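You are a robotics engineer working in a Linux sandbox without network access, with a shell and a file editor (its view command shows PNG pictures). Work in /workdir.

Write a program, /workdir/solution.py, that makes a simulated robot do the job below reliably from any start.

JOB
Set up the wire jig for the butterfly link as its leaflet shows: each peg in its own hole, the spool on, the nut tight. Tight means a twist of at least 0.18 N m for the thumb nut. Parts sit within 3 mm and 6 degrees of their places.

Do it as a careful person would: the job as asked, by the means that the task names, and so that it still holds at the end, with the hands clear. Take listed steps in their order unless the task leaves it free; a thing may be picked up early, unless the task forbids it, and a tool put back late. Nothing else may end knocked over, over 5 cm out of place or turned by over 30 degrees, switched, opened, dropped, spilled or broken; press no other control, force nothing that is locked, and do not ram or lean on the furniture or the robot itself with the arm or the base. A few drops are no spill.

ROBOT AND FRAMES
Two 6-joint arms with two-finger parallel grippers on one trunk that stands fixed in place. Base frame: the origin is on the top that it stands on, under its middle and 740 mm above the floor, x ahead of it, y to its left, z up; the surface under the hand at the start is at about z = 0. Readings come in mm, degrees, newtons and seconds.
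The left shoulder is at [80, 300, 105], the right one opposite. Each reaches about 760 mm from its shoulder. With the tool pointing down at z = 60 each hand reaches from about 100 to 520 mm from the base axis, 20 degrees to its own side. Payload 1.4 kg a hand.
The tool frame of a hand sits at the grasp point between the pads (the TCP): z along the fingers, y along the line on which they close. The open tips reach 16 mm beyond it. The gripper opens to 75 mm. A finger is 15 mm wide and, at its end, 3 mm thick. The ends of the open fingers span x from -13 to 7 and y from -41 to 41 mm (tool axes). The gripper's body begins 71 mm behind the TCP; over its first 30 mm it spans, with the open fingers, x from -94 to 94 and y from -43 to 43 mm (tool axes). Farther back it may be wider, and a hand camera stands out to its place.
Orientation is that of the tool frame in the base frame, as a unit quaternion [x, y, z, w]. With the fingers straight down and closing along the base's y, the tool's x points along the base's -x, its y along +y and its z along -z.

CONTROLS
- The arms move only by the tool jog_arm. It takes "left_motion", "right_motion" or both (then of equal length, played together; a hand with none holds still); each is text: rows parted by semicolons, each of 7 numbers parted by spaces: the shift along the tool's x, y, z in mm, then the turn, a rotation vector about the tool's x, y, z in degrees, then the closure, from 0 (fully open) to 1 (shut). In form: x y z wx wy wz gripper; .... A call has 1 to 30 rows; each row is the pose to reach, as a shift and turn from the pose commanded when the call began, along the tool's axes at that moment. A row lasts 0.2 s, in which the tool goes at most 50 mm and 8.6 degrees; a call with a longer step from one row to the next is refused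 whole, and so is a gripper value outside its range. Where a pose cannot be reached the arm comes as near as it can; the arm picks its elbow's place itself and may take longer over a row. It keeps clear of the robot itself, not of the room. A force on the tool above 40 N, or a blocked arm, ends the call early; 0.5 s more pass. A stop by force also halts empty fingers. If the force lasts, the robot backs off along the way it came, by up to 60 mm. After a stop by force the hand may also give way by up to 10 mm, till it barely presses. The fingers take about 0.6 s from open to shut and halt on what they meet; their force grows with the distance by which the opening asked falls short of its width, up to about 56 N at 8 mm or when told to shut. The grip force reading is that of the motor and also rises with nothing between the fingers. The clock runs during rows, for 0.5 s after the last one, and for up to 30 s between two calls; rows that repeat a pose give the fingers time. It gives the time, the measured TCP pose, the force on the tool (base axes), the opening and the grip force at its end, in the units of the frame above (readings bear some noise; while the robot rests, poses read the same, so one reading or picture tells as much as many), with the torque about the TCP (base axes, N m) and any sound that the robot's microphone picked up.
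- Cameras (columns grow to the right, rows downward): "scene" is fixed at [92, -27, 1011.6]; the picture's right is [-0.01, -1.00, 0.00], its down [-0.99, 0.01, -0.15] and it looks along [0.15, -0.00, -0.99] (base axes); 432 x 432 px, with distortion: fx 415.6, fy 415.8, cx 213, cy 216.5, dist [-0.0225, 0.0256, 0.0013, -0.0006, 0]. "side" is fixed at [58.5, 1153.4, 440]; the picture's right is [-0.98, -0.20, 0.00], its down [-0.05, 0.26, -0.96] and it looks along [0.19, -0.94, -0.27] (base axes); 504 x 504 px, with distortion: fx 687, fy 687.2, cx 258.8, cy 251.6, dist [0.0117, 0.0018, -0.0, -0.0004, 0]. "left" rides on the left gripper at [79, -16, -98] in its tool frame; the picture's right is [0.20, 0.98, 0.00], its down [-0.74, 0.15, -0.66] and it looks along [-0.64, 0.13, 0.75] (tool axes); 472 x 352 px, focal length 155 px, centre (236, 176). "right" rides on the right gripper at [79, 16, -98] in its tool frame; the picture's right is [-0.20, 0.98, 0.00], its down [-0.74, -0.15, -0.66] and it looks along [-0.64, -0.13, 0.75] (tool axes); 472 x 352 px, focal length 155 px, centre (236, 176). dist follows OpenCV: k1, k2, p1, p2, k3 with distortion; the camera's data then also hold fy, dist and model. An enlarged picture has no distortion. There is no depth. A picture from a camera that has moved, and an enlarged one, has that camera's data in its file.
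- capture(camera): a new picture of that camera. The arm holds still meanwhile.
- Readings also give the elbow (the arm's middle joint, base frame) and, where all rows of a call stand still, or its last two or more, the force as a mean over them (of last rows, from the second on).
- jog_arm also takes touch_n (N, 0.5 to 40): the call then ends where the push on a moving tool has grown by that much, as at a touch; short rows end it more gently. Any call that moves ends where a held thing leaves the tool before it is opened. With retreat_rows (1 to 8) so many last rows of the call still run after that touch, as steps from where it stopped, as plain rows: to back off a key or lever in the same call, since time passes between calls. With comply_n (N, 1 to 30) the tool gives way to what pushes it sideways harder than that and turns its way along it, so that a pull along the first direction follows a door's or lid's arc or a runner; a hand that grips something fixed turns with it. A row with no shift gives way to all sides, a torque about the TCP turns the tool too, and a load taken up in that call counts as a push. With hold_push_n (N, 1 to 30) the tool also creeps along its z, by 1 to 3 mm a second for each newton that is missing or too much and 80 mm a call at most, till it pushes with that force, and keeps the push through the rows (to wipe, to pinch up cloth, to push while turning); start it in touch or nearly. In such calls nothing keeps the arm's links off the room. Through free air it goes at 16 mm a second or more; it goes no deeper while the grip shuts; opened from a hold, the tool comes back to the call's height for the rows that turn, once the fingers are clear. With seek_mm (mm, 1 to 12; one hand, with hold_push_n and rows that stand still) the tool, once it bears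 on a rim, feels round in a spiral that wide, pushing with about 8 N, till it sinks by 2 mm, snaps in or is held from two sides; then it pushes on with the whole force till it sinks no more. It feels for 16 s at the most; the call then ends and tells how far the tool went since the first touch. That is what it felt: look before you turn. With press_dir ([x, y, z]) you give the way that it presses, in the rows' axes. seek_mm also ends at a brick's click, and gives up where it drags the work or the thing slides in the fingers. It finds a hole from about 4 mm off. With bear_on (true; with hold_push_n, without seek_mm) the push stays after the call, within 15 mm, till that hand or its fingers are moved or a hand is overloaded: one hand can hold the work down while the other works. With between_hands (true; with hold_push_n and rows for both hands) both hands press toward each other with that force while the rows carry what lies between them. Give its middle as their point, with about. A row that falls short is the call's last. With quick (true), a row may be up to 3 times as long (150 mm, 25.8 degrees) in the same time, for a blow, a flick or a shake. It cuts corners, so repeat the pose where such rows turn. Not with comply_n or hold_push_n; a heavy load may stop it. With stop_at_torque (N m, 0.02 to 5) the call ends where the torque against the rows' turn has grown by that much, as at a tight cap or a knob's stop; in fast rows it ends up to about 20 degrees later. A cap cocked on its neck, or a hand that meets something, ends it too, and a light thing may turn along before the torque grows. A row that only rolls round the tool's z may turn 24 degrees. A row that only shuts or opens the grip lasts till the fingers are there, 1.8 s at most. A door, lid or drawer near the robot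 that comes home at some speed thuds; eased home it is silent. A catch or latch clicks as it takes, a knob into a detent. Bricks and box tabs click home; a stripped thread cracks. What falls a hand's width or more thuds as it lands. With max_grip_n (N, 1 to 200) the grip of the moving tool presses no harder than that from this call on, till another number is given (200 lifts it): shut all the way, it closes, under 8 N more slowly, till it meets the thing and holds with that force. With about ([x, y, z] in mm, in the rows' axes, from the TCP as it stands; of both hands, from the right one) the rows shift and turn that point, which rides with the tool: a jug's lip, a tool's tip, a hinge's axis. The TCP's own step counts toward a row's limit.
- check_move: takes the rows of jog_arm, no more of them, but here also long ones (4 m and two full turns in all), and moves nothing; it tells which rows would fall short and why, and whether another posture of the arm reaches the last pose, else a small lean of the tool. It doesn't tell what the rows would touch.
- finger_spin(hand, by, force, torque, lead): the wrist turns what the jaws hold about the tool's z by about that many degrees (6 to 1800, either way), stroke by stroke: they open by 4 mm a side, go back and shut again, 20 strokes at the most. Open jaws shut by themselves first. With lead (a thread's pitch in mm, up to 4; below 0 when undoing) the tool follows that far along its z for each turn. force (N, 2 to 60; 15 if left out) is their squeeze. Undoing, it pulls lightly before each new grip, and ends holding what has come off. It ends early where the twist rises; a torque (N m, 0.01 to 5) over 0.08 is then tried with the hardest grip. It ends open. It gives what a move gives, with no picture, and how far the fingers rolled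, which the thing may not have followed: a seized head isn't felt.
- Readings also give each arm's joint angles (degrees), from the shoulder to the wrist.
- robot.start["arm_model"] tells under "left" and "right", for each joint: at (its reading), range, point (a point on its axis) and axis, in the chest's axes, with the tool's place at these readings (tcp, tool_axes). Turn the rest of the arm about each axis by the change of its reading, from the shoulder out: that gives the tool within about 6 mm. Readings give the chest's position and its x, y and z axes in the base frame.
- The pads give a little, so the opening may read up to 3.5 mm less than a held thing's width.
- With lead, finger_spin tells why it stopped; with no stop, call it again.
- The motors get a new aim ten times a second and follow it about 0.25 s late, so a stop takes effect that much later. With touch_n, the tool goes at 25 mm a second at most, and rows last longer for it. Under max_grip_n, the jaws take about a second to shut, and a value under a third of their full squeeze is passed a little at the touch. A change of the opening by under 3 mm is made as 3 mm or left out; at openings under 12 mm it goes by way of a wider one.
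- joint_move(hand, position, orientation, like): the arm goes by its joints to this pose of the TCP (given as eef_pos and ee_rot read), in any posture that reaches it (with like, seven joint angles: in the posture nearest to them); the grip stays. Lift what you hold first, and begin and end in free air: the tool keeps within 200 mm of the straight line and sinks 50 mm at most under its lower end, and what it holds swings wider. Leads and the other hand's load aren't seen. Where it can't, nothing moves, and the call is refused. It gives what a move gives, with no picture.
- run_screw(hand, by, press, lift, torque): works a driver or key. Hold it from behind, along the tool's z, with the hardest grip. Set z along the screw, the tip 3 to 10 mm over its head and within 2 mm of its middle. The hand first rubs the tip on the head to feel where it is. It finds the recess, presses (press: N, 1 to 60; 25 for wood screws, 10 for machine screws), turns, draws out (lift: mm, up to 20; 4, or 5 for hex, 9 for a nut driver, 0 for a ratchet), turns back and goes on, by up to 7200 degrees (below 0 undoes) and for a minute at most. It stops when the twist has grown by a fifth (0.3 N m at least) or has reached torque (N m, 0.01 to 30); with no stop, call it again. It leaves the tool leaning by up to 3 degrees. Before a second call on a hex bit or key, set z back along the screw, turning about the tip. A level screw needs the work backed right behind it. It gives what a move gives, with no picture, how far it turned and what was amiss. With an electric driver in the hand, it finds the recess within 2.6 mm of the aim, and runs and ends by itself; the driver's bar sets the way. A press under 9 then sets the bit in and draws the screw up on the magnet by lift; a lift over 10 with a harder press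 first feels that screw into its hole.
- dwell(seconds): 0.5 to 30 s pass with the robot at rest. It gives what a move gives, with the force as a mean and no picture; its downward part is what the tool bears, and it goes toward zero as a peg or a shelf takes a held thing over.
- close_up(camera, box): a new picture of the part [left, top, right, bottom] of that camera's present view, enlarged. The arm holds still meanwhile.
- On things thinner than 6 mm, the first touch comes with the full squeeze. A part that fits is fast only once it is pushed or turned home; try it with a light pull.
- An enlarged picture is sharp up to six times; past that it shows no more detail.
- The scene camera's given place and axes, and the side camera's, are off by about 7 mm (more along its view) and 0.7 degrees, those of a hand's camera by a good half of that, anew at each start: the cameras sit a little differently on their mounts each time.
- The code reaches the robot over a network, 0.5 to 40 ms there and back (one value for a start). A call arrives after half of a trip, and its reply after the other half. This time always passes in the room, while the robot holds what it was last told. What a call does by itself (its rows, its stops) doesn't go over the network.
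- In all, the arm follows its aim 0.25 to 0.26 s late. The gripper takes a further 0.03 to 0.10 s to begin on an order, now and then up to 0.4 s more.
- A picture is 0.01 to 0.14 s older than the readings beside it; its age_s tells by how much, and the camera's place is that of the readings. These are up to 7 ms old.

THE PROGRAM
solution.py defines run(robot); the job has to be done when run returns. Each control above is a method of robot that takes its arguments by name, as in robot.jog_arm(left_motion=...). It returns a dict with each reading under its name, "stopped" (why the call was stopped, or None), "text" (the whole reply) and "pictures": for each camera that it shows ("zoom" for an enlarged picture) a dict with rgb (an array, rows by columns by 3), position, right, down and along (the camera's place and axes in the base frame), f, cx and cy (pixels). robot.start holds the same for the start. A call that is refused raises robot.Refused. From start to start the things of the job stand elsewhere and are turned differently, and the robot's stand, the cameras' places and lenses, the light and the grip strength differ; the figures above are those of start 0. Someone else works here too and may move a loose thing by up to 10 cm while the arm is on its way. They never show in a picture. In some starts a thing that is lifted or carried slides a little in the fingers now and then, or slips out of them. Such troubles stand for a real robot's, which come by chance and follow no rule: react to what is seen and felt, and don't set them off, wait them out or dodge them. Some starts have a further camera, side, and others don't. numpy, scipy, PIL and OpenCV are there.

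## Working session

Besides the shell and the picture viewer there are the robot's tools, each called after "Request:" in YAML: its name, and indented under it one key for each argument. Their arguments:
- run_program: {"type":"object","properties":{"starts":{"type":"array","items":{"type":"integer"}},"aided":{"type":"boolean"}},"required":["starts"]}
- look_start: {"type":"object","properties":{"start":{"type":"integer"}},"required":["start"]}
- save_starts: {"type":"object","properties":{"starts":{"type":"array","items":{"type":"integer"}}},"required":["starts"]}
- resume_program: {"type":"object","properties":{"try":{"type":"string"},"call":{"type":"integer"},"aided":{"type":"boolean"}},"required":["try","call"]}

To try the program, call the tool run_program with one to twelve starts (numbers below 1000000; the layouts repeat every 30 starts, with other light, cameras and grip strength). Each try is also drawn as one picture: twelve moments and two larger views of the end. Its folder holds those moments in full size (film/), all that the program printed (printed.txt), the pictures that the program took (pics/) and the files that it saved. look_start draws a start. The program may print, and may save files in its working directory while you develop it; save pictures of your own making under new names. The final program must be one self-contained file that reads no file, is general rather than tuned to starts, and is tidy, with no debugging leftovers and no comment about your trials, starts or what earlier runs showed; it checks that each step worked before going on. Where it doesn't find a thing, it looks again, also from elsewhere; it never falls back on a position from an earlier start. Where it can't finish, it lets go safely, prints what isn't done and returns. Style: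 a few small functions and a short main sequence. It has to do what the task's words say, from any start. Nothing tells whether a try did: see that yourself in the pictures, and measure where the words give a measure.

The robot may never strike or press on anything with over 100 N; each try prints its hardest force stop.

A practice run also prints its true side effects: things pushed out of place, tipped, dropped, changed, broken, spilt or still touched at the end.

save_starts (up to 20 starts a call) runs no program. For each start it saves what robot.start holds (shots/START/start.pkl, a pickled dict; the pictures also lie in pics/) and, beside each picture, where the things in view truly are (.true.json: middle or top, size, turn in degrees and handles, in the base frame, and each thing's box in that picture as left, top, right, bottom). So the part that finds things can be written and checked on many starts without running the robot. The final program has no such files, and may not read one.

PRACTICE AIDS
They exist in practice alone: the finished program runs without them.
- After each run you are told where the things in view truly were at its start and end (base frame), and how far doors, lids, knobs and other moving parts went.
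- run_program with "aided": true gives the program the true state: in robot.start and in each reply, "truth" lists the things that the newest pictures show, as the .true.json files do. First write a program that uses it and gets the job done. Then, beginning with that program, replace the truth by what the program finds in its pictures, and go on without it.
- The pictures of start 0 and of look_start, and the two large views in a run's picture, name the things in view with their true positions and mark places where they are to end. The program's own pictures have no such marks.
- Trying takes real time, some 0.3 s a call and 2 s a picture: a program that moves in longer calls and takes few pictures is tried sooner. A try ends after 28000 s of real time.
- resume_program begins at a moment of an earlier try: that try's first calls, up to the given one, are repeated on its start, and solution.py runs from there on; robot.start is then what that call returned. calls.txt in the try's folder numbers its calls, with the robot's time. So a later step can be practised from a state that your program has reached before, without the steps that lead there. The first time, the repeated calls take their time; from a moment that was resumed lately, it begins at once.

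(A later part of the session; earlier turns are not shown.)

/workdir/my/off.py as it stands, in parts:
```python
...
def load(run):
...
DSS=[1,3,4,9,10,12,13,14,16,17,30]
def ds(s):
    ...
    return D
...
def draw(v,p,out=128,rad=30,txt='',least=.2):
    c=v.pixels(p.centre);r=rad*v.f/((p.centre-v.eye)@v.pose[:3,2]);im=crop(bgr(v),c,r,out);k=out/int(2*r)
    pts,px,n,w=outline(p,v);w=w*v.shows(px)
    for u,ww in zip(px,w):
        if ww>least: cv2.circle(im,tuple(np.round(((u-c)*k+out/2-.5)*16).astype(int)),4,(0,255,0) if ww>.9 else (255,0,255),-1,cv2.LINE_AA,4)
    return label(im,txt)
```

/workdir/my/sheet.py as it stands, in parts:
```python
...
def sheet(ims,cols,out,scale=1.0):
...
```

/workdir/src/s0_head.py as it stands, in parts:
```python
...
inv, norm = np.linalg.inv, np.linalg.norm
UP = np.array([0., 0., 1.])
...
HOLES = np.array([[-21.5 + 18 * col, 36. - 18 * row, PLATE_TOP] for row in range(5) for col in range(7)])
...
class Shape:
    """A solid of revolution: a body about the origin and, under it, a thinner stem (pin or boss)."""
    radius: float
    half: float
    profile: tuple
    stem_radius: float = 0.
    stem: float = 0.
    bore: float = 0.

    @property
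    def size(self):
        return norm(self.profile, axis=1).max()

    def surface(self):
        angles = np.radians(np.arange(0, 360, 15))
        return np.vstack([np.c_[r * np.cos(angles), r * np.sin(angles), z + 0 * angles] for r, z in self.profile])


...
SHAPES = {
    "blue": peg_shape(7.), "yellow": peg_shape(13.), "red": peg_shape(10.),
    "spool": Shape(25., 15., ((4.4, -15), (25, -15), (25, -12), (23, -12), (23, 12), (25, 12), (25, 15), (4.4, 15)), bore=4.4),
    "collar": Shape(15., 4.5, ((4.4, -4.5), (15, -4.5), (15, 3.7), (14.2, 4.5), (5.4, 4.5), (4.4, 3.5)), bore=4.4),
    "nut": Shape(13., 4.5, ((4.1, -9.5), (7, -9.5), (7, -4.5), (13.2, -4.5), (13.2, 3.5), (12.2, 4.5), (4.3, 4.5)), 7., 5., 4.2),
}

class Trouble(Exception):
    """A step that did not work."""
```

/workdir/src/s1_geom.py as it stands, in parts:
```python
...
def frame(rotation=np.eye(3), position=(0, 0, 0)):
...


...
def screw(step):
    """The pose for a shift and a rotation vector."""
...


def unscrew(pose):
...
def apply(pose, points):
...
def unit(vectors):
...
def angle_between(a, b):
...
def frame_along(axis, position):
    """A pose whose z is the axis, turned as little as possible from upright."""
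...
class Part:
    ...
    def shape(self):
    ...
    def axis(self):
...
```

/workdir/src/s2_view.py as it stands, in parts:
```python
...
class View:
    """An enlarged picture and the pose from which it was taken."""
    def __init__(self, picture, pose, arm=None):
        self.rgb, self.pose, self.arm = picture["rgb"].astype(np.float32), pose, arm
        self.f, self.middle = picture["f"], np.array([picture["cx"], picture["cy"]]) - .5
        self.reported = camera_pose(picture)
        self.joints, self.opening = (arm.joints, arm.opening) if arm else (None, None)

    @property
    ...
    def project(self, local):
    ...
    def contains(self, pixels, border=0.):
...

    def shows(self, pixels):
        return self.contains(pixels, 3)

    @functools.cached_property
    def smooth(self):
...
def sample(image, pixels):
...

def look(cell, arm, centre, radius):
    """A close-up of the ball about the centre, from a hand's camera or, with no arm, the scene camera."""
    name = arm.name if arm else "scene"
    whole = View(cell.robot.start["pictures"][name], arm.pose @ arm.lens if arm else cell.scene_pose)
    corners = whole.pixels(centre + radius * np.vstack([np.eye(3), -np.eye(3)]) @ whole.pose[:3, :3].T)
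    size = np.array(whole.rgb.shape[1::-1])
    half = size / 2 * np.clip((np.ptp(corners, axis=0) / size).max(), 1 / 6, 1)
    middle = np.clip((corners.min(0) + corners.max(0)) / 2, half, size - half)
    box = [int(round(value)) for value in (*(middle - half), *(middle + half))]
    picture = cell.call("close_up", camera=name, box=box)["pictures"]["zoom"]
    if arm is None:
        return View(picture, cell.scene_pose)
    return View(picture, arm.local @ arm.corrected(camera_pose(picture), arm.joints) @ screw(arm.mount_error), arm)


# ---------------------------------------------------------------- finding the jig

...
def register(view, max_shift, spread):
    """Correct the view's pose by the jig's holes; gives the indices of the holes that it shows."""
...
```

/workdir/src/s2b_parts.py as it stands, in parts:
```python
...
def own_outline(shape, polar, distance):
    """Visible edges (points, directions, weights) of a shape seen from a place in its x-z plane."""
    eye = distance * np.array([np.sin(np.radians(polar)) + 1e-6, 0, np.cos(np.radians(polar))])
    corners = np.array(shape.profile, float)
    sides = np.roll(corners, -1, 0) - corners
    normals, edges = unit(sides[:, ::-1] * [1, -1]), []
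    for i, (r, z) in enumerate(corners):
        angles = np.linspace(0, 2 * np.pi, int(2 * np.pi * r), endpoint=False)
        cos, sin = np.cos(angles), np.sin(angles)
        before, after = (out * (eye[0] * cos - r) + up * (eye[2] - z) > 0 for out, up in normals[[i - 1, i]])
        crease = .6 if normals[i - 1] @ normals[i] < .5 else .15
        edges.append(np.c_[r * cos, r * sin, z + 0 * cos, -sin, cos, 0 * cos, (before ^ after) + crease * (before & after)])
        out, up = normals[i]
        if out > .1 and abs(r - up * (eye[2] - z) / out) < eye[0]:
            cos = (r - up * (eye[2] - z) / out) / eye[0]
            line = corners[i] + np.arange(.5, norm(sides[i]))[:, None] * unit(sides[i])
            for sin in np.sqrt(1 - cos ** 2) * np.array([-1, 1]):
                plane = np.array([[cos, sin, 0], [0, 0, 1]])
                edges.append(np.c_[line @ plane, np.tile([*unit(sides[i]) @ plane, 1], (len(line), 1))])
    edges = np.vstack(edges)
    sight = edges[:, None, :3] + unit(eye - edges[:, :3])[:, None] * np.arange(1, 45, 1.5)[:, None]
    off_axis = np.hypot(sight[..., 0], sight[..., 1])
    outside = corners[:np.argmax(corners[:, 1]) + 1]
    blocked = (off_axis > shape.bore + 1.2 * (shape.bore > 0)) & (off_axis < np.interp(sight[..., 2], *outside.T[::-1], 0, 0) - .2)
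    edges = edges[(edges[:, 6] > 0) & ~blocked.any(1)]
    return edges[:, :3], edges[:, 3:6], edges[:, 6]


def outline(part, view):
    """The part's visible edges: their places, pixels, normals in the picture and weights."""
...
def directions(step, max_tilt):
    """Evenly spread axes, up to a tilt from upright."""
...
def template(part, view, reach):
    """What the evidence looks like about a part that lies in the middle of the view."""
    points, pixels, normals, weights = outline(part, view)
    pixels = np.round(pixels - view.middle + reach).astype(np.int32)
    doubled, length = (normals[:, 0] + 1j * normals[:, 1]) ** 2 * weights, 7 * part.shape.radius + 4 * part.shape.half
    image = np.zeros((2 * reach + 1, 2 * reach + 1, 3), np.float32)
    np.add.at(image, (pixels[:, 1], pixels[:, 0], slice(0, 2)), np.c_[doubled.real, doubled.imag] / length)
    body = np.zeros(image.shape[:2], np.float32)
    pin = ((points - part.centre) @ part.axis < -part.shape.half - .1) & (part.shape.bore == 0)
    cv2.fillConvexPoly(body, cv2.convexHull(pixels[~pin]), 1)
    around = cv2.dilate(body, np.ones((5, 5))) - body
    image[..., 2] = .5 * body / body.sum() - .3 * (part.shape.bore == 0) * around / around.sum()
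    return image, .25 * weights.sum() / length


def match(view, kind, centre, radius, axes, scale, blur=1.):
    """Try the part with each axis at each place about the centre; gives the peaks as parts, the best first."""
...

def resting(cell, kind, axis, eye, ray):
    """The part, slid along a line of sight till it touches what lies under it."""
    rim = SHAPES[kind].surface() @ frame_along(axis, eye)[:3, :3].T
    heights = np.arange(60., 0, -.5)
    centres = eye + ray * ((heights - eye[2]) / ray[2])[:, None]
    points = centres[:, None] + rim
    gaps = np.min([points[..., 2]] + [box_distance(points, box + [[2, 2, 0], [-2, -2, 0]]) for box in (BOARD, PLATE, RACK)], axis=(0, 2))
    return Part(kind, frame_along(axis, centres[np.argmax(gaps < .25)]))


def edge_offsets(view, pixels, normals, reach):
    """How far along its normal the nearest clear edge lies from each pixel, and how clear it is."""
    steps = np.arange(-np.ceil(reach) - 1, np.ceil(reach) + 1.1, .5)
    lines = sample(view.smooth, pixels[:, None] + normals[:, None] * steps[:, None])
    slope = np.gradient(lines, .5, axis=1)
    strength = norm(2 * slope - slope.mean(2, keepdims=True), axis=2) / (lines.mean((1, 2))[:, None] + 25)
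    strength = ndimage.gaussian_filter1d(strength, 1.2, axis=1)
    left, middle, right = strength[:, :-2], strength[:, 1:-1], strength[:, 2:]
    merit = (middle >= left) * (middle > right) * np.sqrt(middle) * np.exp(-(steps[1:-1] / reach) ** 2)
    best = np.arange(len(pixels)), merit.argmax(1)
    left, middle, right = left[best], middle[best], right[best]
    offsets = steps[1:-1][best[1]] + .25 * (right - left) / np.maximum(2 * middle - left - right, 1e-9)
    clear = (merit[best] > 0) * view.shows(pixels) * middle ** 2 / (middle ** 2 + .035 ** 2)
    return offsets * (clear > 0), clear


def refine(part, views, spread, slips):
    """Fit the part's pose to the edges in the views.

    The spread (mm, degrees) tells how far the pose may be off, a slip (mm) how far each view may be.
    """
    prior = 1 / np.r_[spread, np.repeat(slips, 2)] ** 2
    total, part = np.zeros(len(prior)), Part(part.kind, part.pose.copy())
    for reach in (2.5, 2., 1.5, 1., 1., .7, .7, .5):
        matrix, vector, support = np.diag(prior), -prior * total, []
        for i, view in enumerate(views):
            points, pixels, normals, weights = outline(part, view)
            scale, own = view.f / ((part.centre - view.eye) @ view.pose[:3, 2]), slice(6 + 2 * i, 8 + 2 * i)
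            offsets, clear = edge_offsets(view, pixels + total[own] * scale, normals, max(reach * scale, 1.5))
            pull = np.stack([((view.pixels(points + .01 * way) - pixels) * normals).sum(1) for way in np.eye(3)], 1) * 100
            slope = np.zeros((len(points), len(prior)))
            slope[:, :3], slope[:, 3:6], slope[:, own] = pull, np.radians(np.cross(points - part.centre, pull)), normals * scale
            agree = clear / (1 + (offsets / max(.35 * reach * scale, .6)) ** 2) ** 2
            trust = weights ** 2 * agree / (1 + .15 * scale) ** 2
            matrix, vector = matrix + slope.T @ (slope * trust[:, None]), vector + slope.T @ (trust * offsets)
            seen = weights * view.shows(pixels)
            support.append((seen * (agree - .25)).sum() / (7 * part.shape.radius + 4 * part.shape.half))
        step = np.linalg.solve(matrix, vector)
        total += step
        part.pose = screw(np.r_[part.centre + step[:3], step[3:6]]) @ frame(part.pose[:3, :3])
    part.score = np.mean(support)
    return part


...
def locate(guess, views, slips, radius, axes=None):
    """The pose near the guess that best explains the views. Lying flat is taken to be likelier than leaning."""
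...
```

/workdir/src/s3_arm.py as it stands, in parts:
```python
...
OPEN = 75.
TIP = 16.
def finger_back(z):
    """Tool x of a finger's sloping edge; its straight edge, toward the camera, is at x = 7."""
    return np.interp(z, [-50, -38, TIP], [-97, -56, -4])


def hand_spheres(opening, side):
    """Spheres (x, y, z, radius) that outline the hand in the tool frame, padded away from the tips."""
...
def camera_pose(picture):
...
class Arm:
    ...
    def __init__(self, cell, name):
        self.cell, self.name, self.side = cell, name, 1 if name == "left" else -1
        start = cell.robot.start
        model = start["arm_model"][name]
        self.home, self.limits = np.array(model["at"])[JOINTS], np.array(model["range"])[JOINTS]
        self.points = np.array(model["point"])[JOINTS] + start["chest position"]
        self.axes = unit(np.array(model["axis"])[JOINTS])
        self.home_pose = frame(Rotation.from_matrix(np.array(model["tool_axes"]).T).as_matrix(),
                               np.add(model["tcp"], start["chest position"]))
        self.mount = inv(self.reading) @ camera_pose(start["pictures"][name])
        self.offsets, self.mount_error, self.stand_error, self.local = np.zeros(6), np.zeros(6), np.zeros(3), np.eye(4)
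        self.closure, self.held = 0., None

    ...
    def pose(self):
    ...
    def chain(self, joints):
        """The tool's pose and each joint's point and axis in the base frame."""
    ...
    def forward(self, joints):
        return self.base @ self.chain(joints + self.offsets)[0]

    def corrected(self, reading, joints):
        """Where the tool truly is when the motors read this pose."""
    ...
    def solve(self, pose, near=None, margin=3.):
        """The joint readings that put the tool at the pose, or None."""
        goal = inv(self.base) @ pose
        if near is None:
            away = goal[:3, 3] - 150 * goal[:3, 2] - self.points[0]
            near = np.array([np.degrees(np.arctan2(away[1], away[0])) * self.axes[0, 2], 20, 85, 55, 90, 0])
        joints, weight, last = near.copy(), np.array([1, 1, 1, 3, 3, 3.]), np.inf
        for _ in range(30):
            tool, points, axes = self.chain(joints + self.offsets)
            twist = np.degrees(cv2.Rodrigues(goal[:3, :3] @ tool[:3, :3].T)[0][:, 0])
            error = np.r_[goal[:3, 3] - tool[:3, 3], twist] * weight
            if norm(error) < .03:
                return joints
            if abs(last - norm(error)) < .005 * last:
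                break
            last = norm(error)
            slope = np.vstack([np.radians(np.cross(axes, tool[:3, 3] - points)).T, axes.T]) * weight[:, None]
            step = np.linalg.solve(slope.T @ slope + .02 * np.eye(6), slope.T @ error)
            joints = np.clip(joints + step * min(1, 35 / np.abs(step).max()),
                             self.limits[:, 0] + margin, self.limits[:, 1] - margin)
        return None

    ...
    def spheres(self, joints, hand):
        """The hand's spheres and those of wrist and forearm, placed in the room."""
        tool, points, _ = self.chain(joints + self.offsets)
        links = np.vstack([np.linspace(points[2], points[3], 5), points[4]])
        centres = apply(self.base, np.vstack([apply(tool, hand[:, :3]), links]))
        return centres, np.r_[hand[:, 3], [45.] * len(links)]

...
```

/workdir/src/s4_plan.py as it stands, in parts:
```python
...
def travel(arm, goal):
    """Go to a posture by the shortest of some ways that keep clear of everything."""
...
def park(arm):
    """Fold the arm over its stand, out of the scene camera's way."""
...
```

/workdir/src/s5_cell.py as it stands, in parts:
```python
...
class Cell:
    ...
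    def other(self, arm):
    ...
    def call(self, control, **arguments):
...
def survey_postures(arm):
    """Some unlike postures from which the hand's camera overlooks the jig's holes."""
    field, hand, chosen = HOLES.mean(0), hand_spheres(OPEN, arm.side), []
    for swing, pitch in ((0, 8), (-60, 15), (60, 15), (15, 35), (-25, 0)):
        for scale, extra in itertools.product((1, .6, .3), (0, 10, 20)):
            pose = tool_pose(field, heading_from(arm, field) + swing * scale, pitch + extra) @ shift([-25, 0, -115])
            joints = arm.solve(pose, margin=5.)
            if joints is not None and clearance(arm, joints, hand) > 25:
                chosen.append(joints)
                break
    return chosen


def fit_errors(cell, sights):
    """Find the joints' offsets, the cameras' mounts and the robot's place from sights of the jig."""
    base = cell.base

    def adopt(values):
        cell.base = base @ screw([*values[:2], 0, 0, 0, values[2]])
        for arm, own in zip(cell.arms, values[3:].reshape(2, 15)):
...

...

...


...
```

View /workdir/my/a.png

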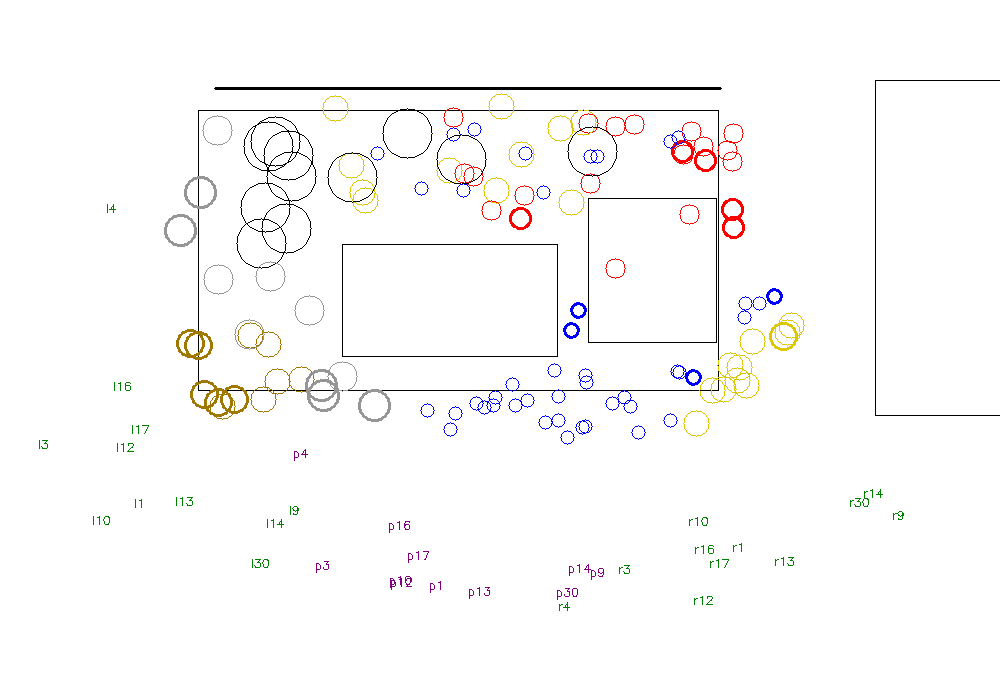

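```bash
cd /workdir && python3 - <<'E'
p='src/s3_arm.py';s=open(p).read()
s=s.replace("self.offsets, self.mount_error, self.stand_error, self.local = np.zeros(6), np.zeros(6), np.zeros(3), np.eye(4)",
"self.lens, self.offsets, self.stand_error = self.mount, np.zeros(6), np.zeros(3)\n        self.tool_error, self.local = np.eye(4), np.eye(4)")
s=s.replace('''    @property
    def lens(self):
        """The camera's pose in the tool frame."""
        return self.mount @ screw(self.mount_error)

''','')
s=s.replace("return self.base @ self.chain(joints + self.offsets)[0]","return self.base @ self.chain(joints + self.offsets)[0] @ self.tool_error")
s=s.replace("goal = inv(self.base) @ pose","goal = inv(self.base) @ pose @ inv(self.tool_error)")
s=s.replace("apply(tool, hand[:, :3])","apply(tool @ self.tool_error, hand[:, :3])")
s=s.replace("return np.interp(z, [-50, -38, TIP], [-97, -56, -4])","return np.interp(z, [-50, -38, -14, TIP], [-97, -56, -28.5, -5])")
open(p,'w').write(s)

p='src/s2_view.py';s=open(p).read()
s=s.replace('''        self.reported = camera_pose(picture)
        self.joints, self.opening = (arm.joints, arm.opening) if arm else (None, None)
''','''        if arm:
            self.reading, self.joints, self.opening = camera_pose(picture) @ inv(arm.mount), arm.joints, arm.opening
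''')
s=s.replace('''    def shows(self, pixels):
        return self.contains(pixels, 3)
''','''    def shows(self, points):
        """Which points lie in the picture and not behind a finger of the hand that took it."""
        shown = self.contains(self.pixels(points), 3)
        if self.arm:
            points, eye = apply(self.arm.lens @ inv(self.pose), points), self.arm.lens[:3, 3]
            x, y, z = (points[:, None] + unit(eye - points)[:, None] * np.arange(0, 90, 2.)[:, None]).T
            depth = np.abs(y) - self.opening / 2
            shown &= ~((z < TIP + 1) & (x < 8) & (x > finger_back(z) - 1) & (depth > -.4) & (depth < 6.5 - .2 * z)).any(0)
        return shown
''')
s=s.replace("return View(picture, arm.local @ arm.corrected(camera_pose(picture), arm.joints) @ screw(arm.mount_error), arm)",
"return View(picture, arm.local @ arm.corrected(camera_pose(picture) @ inv(arm.mount), arm.joints) @ arm.lens, arm)")
open(p,'w').write(s)

p='src/s2b_parts.py';s=open(p).read()
s=s.replace("(merit[best] > 0) * view.shows(pixels) * middle","(merit[best] > 0) * middle")
s=s.replace('''            seen = weights * view.shows(pixels)
            support.append((seen * (agree - .25)).sum()''','''            support.append((weights * (agree - .25)).sum()''')
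s=s.replace('''            points, pixels, normals, weights = outline(part, view)
            scale, own''','''            points, pixels, normals, weights = outline(part, view)
            weights = weights * view.shows(points)
            scale, own''')
s=s.replace("def resting(cell, kind","def resting(kind")
open(p,'w').write(s)

p='src/s5_cell.py';s=open(p).read()
i=s.index("def fit_errors")
s=s[:i]+'''def finger_outline():
    """Points on the open fingers' outline in the tool frame, and the outline's direction there."""
    corners = np.array([[7, 7.35, -10.8], [7, 2.7, TIP], [7, 0, TIP], [-5, 0, TIP], [-28.5, 0, -14]]) + [0, OPEN / 2, 0]
    edges = [np.c_[np.linspace(a, b, count + 2)[1:-1] * [1, sign, 1], np.tile(unit(a - b) * [sign, 1, sign], (count, 1))]
             for sign in (1, -1) for a, b, count in zip(corners, corners[1:], (16, 3, 8, 16))]
    return np.hsplit(np.vstack(edges), 2)


def find_lens(arm, views):
    """The camera's pose in the tool frame, from the fingers' outline against several backgrounds."""
    view, (points, along), error = views[0], finger_outline(), np.zeros(6)
    view.rgb, view.pose = np.mean([other.rgb for other in views], axis=0), arm.mount
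    normals = unit(view.pixels(points + along) - view.pixels(points))[:, ::-1] * [1, -1]
    local, light = apply(inv(arm.mount), points), np.log(view.smooth.mean(2) + 10)
    for step in (2.5, .8):
        trials = error[:3] + step * np.array(list(itertools.product(range(-6, 7), repeat=3))) * [1, 1, 1.5]
        pixels = view.project(local - trials[:, None])
        contrast = sample(light, pixels + 3 * step * normals) - sample(light, pixels - 3 * step * normals)
        error[:3] = trials[np.tanh(3 * contrast).mean(1).argmax()]

    def seen(values):
        return view.project(apply(inv(screw(values)), local))

    for reach in (5, 3, 2):
        pixels = seen(error)
        offsets, clear = edge_offsets(view, pixels, normals, reach)
        error = least_squares(lambda values: np.r_[2 * clear * (((seen(values) - pixels) * normals).sum(1) - offsets),
                                                   values / np.repeat([8, .3], 3)], error, loss="soft_l1").x
    return arm.mount @ screw(error)


def fit_errors(cell, sights):
    """Find the robot's place and each arm's offsets from sights of the jig."""
    base = cell.base
    spread = np.r_[25, 25, 1, np.tile([1.2, .5, 1.2, 2.5, 2.5, 2.5, 2, 1, 2.5, .4, .4, .4, 4, 4, 4], 2)]

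    def adopt(values):
        cell.base = base @ screw([*values[:2], 0, 0, 0, values[2]])
        for arm, own in zip(cell.arms, values[3:].reshape(2, -1)):
            arm.offsets, arm.tool_error = own[:6], screw(own[6:12])
            arm.stand_error = own[12:] + (arm.home_pose - arm.chain(arm.home + arm.offsets)[0])[:3, 3]

    def errors(values):
        adopt(values)
        misses = [unscrew(inv(view.arm.corrected(view.reading, view.joints)) @ view.pose @ inv(view.arm.lens)) for view in sights]
        return np.r_[values / spread, (misses / np.array([.6, .6, .6, .2, .25, .4])).ravel()]

    adopt(least_squares(errors, np.zeros(len(spread)), loss="soft_l1", f_scale=2.).x)


def calibrate(cell):
    """Let each hand's camera look at its fingers and at the jig, and learn the arm's errors from that."""
    sights = []
    for arm in cell.arms:
        fingers, before = [], len(sights)
        for joints in survey_postures(arm):
            travel(arm, joints)
            fingers.append(look_at_hand(arm, [0, 0, 10], 58))
            doubt = 25 if len(sights) > before else 70
            view = look(cell, arm, HOLES.mean(0), 60 + doubt)
            if len(register(view, doubt, (30, 10))) >= 31:
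                sights.append(view)
                fit_errors(cell, sights)
        park(arm)
        if len(sights) < before + 2:
            raise Trouble(f"the {arm.name} camera did not see the jig")
        arm.lens = find_lens(arm, fingers)
        fit_errors(cell, sights)


'''
s=s.replace('''    field, hand, chosen = HOLES.mean(0), hand_spheres(OPEN, arm.side), []''','''    field, hand = HOLES.mean(0), hand_spheres(OPEN, arm.side)''').replace('''                chosen.append(joints)
                break
    return chosen
''','''                yield joints
                break
''')
open(p,'w').write(s)

p='src/s2_view.py';s=open(p).read()
i=s.index("def look(cell");j=s.index("# ---------------------------------------------------------------- finding the jig")
s=s[:i]+'''def close_up(cell, camera, pose, centre, radius):
    """An enlarged picture of the ball about the centre, by a camera at that pose."""
    whole = View(cell.robot.start["pictures"][camera], pose)
    corners = whole.pixels(centre + radius * directions(45, 180))
    size = np.array(whole.rgb.shape[1::-1])
    half = size / 2 * np.clip((np.ptp(corners, axis=0) / size).max(), 1 / 6, 1)
    middle = np.clip((corners.min(0) + corners.max(0)) / 2, half, size - half)
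    box = [int(round(value)) for value in (*(middle - half), *(middle + half))]
    return cell.call("close_up", camera=camera, box=box)["pictures"]["zoom"]


def look(cell, arm, centre, radius):
    """A view of a place in the room from a hand's camera or, with no arm, from the scene camera."""
    if arm is None:
        return View(close_up(cell, "scene", cell.scene_pose, centre, radius), cell.scene_pose)
    picture = close_up(cell, arm.name, arm.pose @ arm.lens, centre, radius)
    return View(picture, arm.local @ arm.corrected(camera_pose(picture) @ inv(arm.mount), arm.joints) @ arm.lens, arm)


def look_at_hand(arm, centre, radius):
    """A view in the tool frame."""
    return View(close_up(arm.cell, arm.name, arm.lens, np.array(centre), radius), arm.lens, arm)


'''+s[j:]
open(p,'w').write(s)
p='src/s0_head.py';s=open(p).read()
s=s.replace('''    "spool": Shape(25., 15., ((4.4, -15), (25, -15), (25, -12), (23, -12), (23, 12), (25, 12), (25, 15), (4.4, 15)), bore=4.4),
    "collar": Shape(15., 4.5, ((4.4, -4.5), (15, -4.5), (15, 3.7), (14.2, 4.5), (5.4, 4.5), (4.4, 3.5)), bore=4.4),
    "nut": Shape(13., 4.5, ((4.1, -9.5), (7, -9.5), (7, -4.5), (13.2, -4.5), (13.2, 3.5), (12.2, 4.5), (4.3, 4.5)), 7., 5., 4.2),
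''','''    "spool": Shape(25., 15., ((4.4, -15), (25, -15), (25, -12), (22, -12), (22, 12), (25, 12), (25, 15),
                              (5.4, 15), (4.4, 14)), bore=4.4),
    "collar": Shape(15., 4.5, ((5.4, -4.5), (15, -4.5), (15, 3.5), (14, 4.5), (5.4, 4.5), (4.4, 3.5), (4.4, -3.5)), bore=4.4),
    "nut": Shape(13., 4.5, ((4.3, -9.5), (7, -9.5), (7, -4.5), (13.2, -4.5), (13.2, 3.5), (12, 4.5), (5, 4.5),
                            (4.3, 3.8)), 7., 5., 4.3),
''')
open(p,'w').write(s)
p='src/s2b_parts.py';s=open(p).read()
s=s.replace("(off_axis > shape.bore + 1.2 * (shape.bore > 0))","(off_axis >= 1.23 * shape.bore)")
open(p,'w').write(s)
E
sed -i 's/w=w\*v.shows(px)/w=w*v.shows(pts)/' my/off.py
cat > my/t.py <<'E'
exec(open('/workdir/my/off.py').read())
R=[]
for s in DSS:
    D=ds(s);cell=D['cell']
    for a,v in zip(cell.arms,D['fing']):
        a.tool_error=np.eye(4);a.lens=find_lens(a,[v]);v.__dict__.pop('smooth')
    hv=[t['hand'] for t in D['th'] if t['hand']]
    for v in D['sights']+hv: v.reading=v.reported@inv(v.arm.mount)
    fit_errors(cell,D['sights'])
    for v in hv: v.pose=v.arm.corrected(v.reading,v.joints)@v.arm.lens
    for t in D['th']: t['X']=apply(cell.base,t['centre'])
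    j=[t for t in D['start']['truth'] if t['name']=='wire jig']
    print(s,unscrew(inv(cell.base))[[0,1,5]],(j[0]['centre'],j[0]['yaw']) if j else None,[unscrew(a.tool_error)[:3] for a in cell.arms])
    for v in D['fing']+D['tiles']+D['sights']+[t[k] for t in D['th'] for k in('scene','hand') if t[k]]: v.rgb=v.rgb.astype(np.uint8)
    pickle.dump(D,open(f'/workdir/my/ds_{s}.pkl','wb'))
E
python3 my/t.py
cat > my/t2.py <<'E'
exec(open('/workdir/my/off.py').read())
R=[]
for s in DSS:
    D=ds(s)
    for t in sorted(D['th'],key=lambda t:t['kind']):
        if not t['hand']: continue
        v=t['scene'];k=t['kind'];axes=directions(20,180 if SHAPES[k].stem else 90)
        sc,ray=match(v,k,t['X'],16,axes,1.5)
        i,r,c=np.unravel_index(sc.argmax(),sc.shape)
        p=resting(k,axes[i],v.eye,ray(r,c));q=locate(p,[t['hand'],v],[.01,3],10)
        tl=angle_between(UP,q.axis);sp=[6,6,6,5,5,5]
        if t['tilt'] in(0,90,91,180): q.pose=frame_along(UP*np.sign(q.axis[2]) if t['tilt']%180==0 else q.axis*[1,1,0],q.centre);sp=[6,6,6,.7,.7,5]
        q=refine(q,[t['hand']],sp,[.01]);p=resting(k,q.axis,v.eye,ray(r,c))
        R.append((k,s,t['tilt'],t['hand'],v,q,p))
R.sort(key=lambda r:r[0])
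for k,s,tl,h,v,q,p in R: print(s,k,tl,round(angle_between(UP,q.axis)),q.centre-p.centre,round(q.score,2))
sheet([draw(h,q,220,q.shape.size+1,f"{s} {tl}>{angle_between(UP,q.axis):.0f} {q.score:.2f}",.1) for k,s,tl,h,v,q,p in R if k not in('collar','nut','spool')],6,'/workdir/my/a.png')
E
python3 my/t2.py
```

```text
1 [294.34  -1.69 -86.55] None [array([-1.05, -0.3 , -0.08]), array([-1.63,  0.03, -1.06])]
3 [293.89 -70.15 -76.85] ([291.0, -72.0, 46.0], -76.0) [array([-0.  , -0.25, -0.57]), array([-1.6 ,  0.1 , -0.82])]
4 [224.8  -18.71 -49.75] None [array([-0.68,  0.35,  0.31]), array([-1.66,  0.52, -1.21])]
9 [288.37 142.63 -89.32] ([288.0, 141.0, 46.0], -89.0) [array([-1.44,  0.55, -1.39]), array([-1.45,  0.36,  0.39])]
10 [277.96 -54.07 -88.83] ([271.0, -55.0, 46.0], -88.0) [array([-1.22,  0.44, -0.58]), array([-1.29,  0.25, -0.78])]
12 [296.24   4.43 -76.72] None [array([-0.6 ,  0.3 , -0.91]), array([-1.91,  0.47, -1.03])]
13 [301.8   52.52 -83.54] ([300.0, 51.0, 46.0], -84.0) [array([-0.89, -0.01, -0.94]), array([-1.82, -0.25, -0.88])]
14 [279.95  99.15 -93.21] ([278.0, 99.0, 46.0], -93.0) [array([-1.74,  0.48, -1.56]), array([-1.45,  0.41, -1.12])]
16 [252.32  -6.32 -75.86] None [array([-0.69,  0.65, -0.37]), array([-1.29,  0.53, -1.57])]
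17 [270.9   12.58 -78.17] None [array([-0.97,  0.14, -0.6 ]), array([-1.18,  0.03, -1.15])]
30 [301.73  83.87 -94.41] ([300.0, 82.0, 46.0], -94.0) [array([-1.15,  0.3 , -0.96]), array([-0.99,  0.26, -0.44])]
4 blue 0 0 [ 1.01 -0.83 -1.08] 0.48
9 blue 0 0 [ 1.88  1.18 -3.25] 0.37
10 blue 0 0 [-2.28  0.86 -2.51] 0.48
12 blue 0 0 [-0.56 -0.15 -3.29] 0.56
13 blue 66 67 [ 1.2  -1.11 -0.3 ] 0.34
16 blue 90 90 [ 4.91 -2.46 -6.  ] 0.34
16 blue 91 90 [ 2.91 -8.24 -3.79] 0.46
17 blue 66 69 [ 0.14 -1.4  -1.86] 0.41
3 collar 41 42 [ 0.2  -0.87 -0.48] 0.57
9 collar 32 31 [-0.48  0.08 -2.28] 0.4
10 collar 0 0 [ 0.08 -7.01 -2.84] 0.51
12 collar 21 21 [ 4.09 -2.82 -0.57] 0.31
13 collar 21 20 [-0.89  0.29 -3.36] 0.38
14 collar 0 0 [ 0.21 -2.27 -1.31] 0.5
17 collar 0 0 [ 0.   -3.15 -5.15] 0.43
1 nut 0 0 [-1.55 -2.29 -1.43] 0.25
3 nut 59 59 [-2.16 -2.26  0.6 ] 0.49
4 nut 0 0 [-0.89  2.1   0.13] 0.25
9 nut 47 46 [-2.72  0.77  1.21] 0.52
10 nut 0 0 [ -1.72  -8.28 -11.65] 0.01
12 nut 24 4 [ -0.84  -6.47 -13.91] 0.04
13 nut 0 0 [-2.23 -0.36 -0.85] 0.15
14 nut 56 56 [ 0.4  -5.87  0.25] 0.45
30 nut 0 0 [-0.33 -4.94 -0.36] 0.11
1 red 90 90 [ 2.4  -0.33 -1.34] 0.45
9 red 0 0 [2.17 0.2  0.03] 0.5
9 red 90 89 [-1.46  0.09 -2.6 ] 0.41
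10 red 90 89 [ 2.41  0.65 -2.49] 0.39
12 red 0 0 [-3.    1.04 -5.36] 0.42
13 red 180 180 [ 0.93 -0.81 -0.22] 0.53
13 red 90 90 [ 0.7  -2.62 -0.57] 0.56
17 red 0 0 [  1.46  -0.28 -13.8 ] 0.55
1 spool 0 1 [-1.45 -2.68 -4.34] 0.59
4 spool 0 1 [-1.59  1.68 -1.58] 0.44
13 spool 0 1 [-0.51 -0.49 -2.01] 0.56
17 spool 0 1 [ 2.48 -3.29 -1.54] 0.63
30 spool 0 1 [ 0.22 -0.4  -2.3 ] 0.79
9 yellow 0 0 [ 3.03  0.86 -1.48] 0.48
30 yellow 180 180 [ 1.81  0.99 -3.58] 0.53
```

View /workdir/my/a.png

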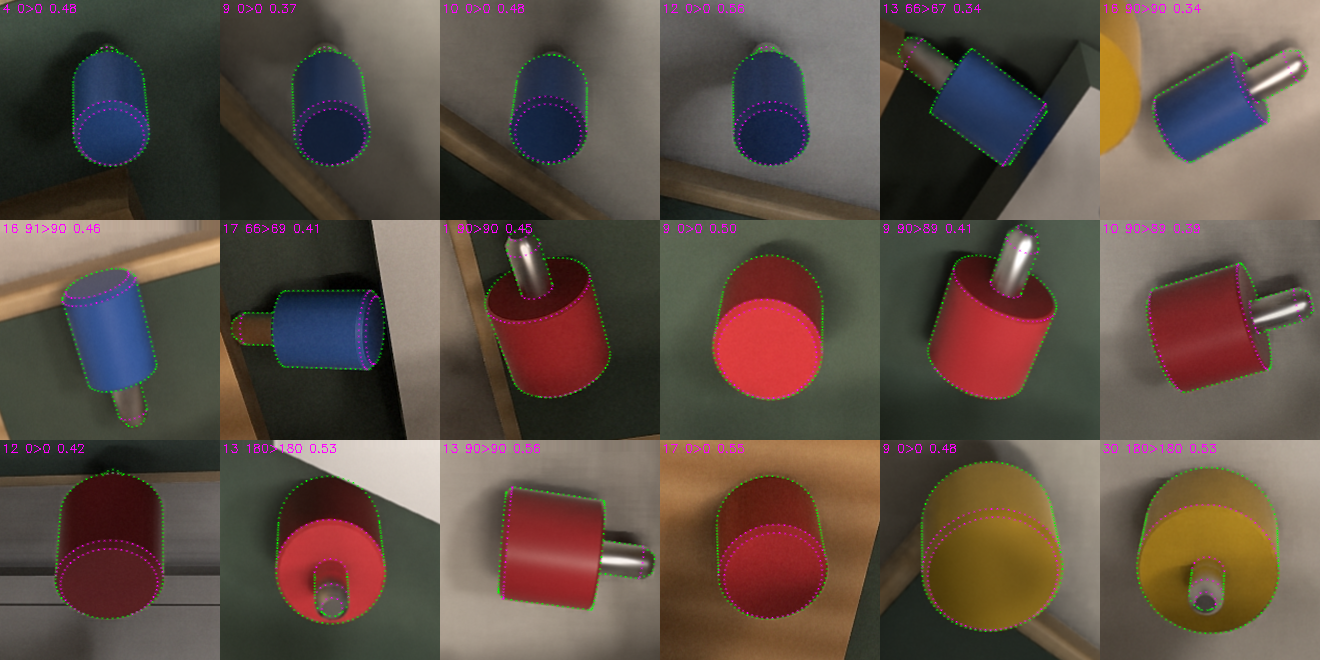

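```bash
cd /workdir && cat > my/t.py <<'E'
exec(open('/workdir/my/off.py').read())
R=pickle.load(open('/tmp/R.pkl','rb'))
for r in R:
    for v in r[3:5]: v.rgb=v.rgb.astype(np.float32)
N=[r for r in R if r[0]=='nut']
ims=[]
for k,s,tl,h,v,q in N:
    q=refine(q,[h],[6,6,6,5,5,5],[.01]);print(s,tl,angle_between(UP,q.axis),q.score)
    if s in(1,3,9,12,13,30): ims.append(draw(h,q,520,18,f"{s} {tl}",.1))
sheet(ims,3,'/workdir/my/a.png')
E
python3 my/t.py
```

```text
1 0 1.1313797852744134 0.22164758157726813
3 59 58.931448867633144 0.4881019891305147
4 0 1.549084000986841 0.2858438448012317
9 47 46.12816965899184 0.5189028244943339
10 0 1.626468056968424 0.24284719136330649
12 24 24.895625480612438 0.24819363075184808
13 0 1.3287170281871954 0.2727612727959889
14 56 55.56794839815004 0.44522851686132625
30 0 2.614311371396222 0.1717699712014377
```

View /workdir/my/a.png

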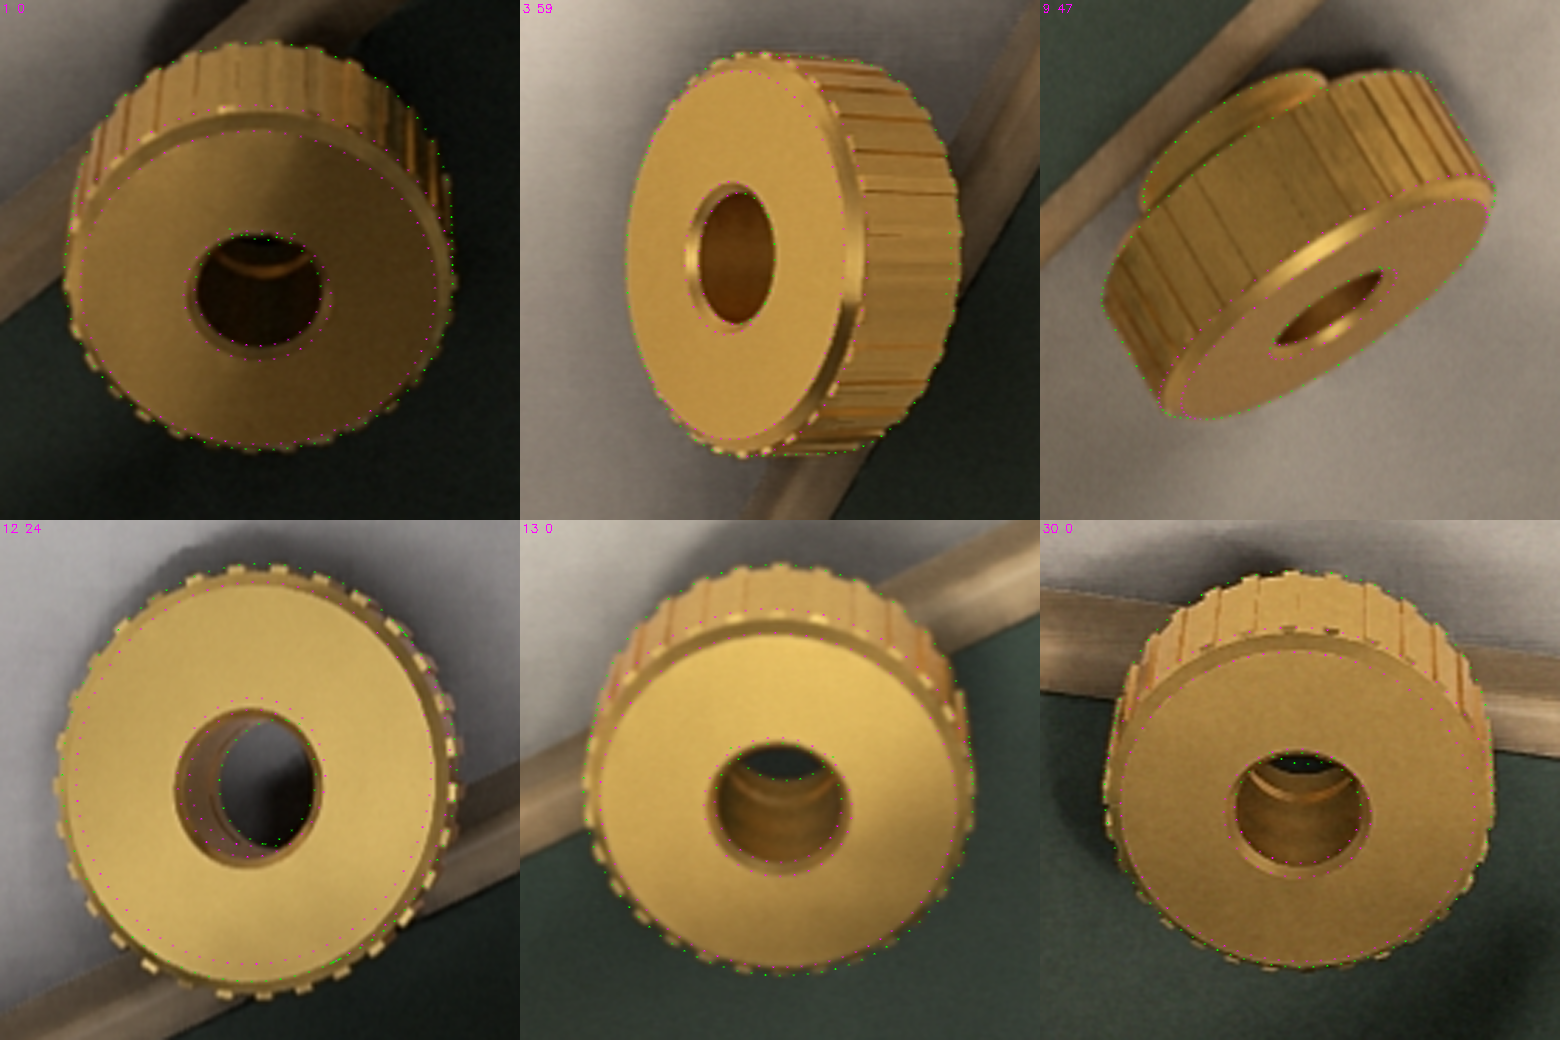

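```bash
cd /workdir && python3 - <<'E'
p='src/s0_head.py';s=open(p).read()
s=s.replace("    bore: float = 0.\n","    bore: float = 0.\n    chamfer_contrast: float = .15\n");open(p,'w').write(s)
p='src/s2b_parts.py';s=open(p).read()
s=s.replace("< .5 else .15","< .5 else shape.chamfer_contrast");open(p,'w').write(s)
E
cat > my/t.py <<'E'
exec(open('/workdir/my/off.py').read())
R=pickle.load(open('/tmp/R.pkl','rb'))
for r in R:
    for v in r[3:5]: v.rgb=v.rgb.astype(np.float32)
def nut(p):
    c,R,b,cb,cl,br,hb=p
    SHAPES['nut']=Shape(13.,4.5,((b,-hb),(br,-hb),(br,-4.5),(13-cl,-4.5),(R,-4.5+cl),(R,4.5-c),(12.2,4.5),(b+cb,4.5),(b,4.5-cb)),7.,5.,b,.7)
def collar(p):
    c,b,cb,cl,h=p
    SHAPES['collar']=Shape(15.,4.5,((b+cb,-h),(15-cl,-h),(15,-h+cl),(15,h-c),(15-c,h),(b+cb,h),(b,h-cb),(b,-h+cb)),0,0,b,.5)
def spool(p):
    w,f,b,cb,h=p
    SHAPES['spool']=Shape(25.,15,((b,-h),(25,-h),(25,-h+f),(w,-h+f),(w,h-f),(25,h-f),(25,h),(b+cb,h),(b,h-cb)),0,0,b,.5)
def peg(p):
    c,h,t,tl,L,pr=p
    for k,r in(('blue',7.),('red',10.),('yellow',13.)):SHAPES[k]=Shape(r,9.,((0,-L),(t,-L),(pr,-L+tl),(pr,-h),(r,-h),(r,h-c),(r-c,h),(0,h)),3.,11.,0,.4)
for f,ks,p in((nut,['nut'],[.8,13.2,4.1,.8,.8,7,9.5]),(collar,['collar'],[.8,4.4,.8,.8,4.5]),(spool,['spool'],[22,3,4.4,1,15]),(peg,['blue','red','yellow'],[1,9,1.8,2.4,20,3])):
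    N=[r for r in R if r[0] in ks];p=np.array(p,float);Q=[r[5] for r in N]
    def ev(p):
        f(tuple(p));Q2=[refine(q,[r[3]],[6,6,6,5,5,5],[.01]) for q,r in zip(Q,N)];own_outline.cache_clear();return np.mean([q.score for q in Q2]),Q2
    best,Q=ev(p);b0=best
    for st in(.3,.2,.1):
        for i in range(len(p)):
            for sg in(1,-1):
                while True:
                    q=p.copy();q[i]+=sg*st
                    if q[i]<.05:break
                    e,Q2=ev(q)
                    if e>best+.001:best,p,Q=e,q,Q2
                    else:break
    print(ks,p,b0,best,[round(angle_between(UP,q.axis)-r[2],1) for q,r in zip(Q,N)])
E
time python3 my/t.py | sed 's/np.float64//g'
```

```text
['nut'] [ 1.4 13.2  4.1  0.8  0.1  7.3  9.5] 0.2901321257032087 0.4558349542936255 [(0.6), (0.4), (0.4), (-0.8), (2.4), (-1.5), (1.4), (-0.4), (2.4)]
['collar'] [0.6 4.5 1.  0.6 4.5] 0.5295452932712622 0.7561475991993544 [(0.4), (0.5), (0.4), (0.6), (-0.5), (1.2), (1.0)]
['spool'] [21.7  2.9  4.5  1.1 15. ] 0.6115456364468599 0.6783076370028536 [(0.9), (0.9), (0.5), (0.5), (0.6)]
['blue', 'red', 'yellow'] [ 1.   8.8  2.6  2.6 19.7  3. ] 0.4483015490952737 0.5584609480636844 [(0.3), (0.4), (0.5), (0.5), (0.9), (2.0), (-3.3), (0.1), (-0.7), (0.6), (0.6), (0.2), (0.6), (-0.5), (-2.0), (0.4), (0.2), (-0.9)]
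real	0m20.711s
user	0m20.410s
sys	0m0.284s
```

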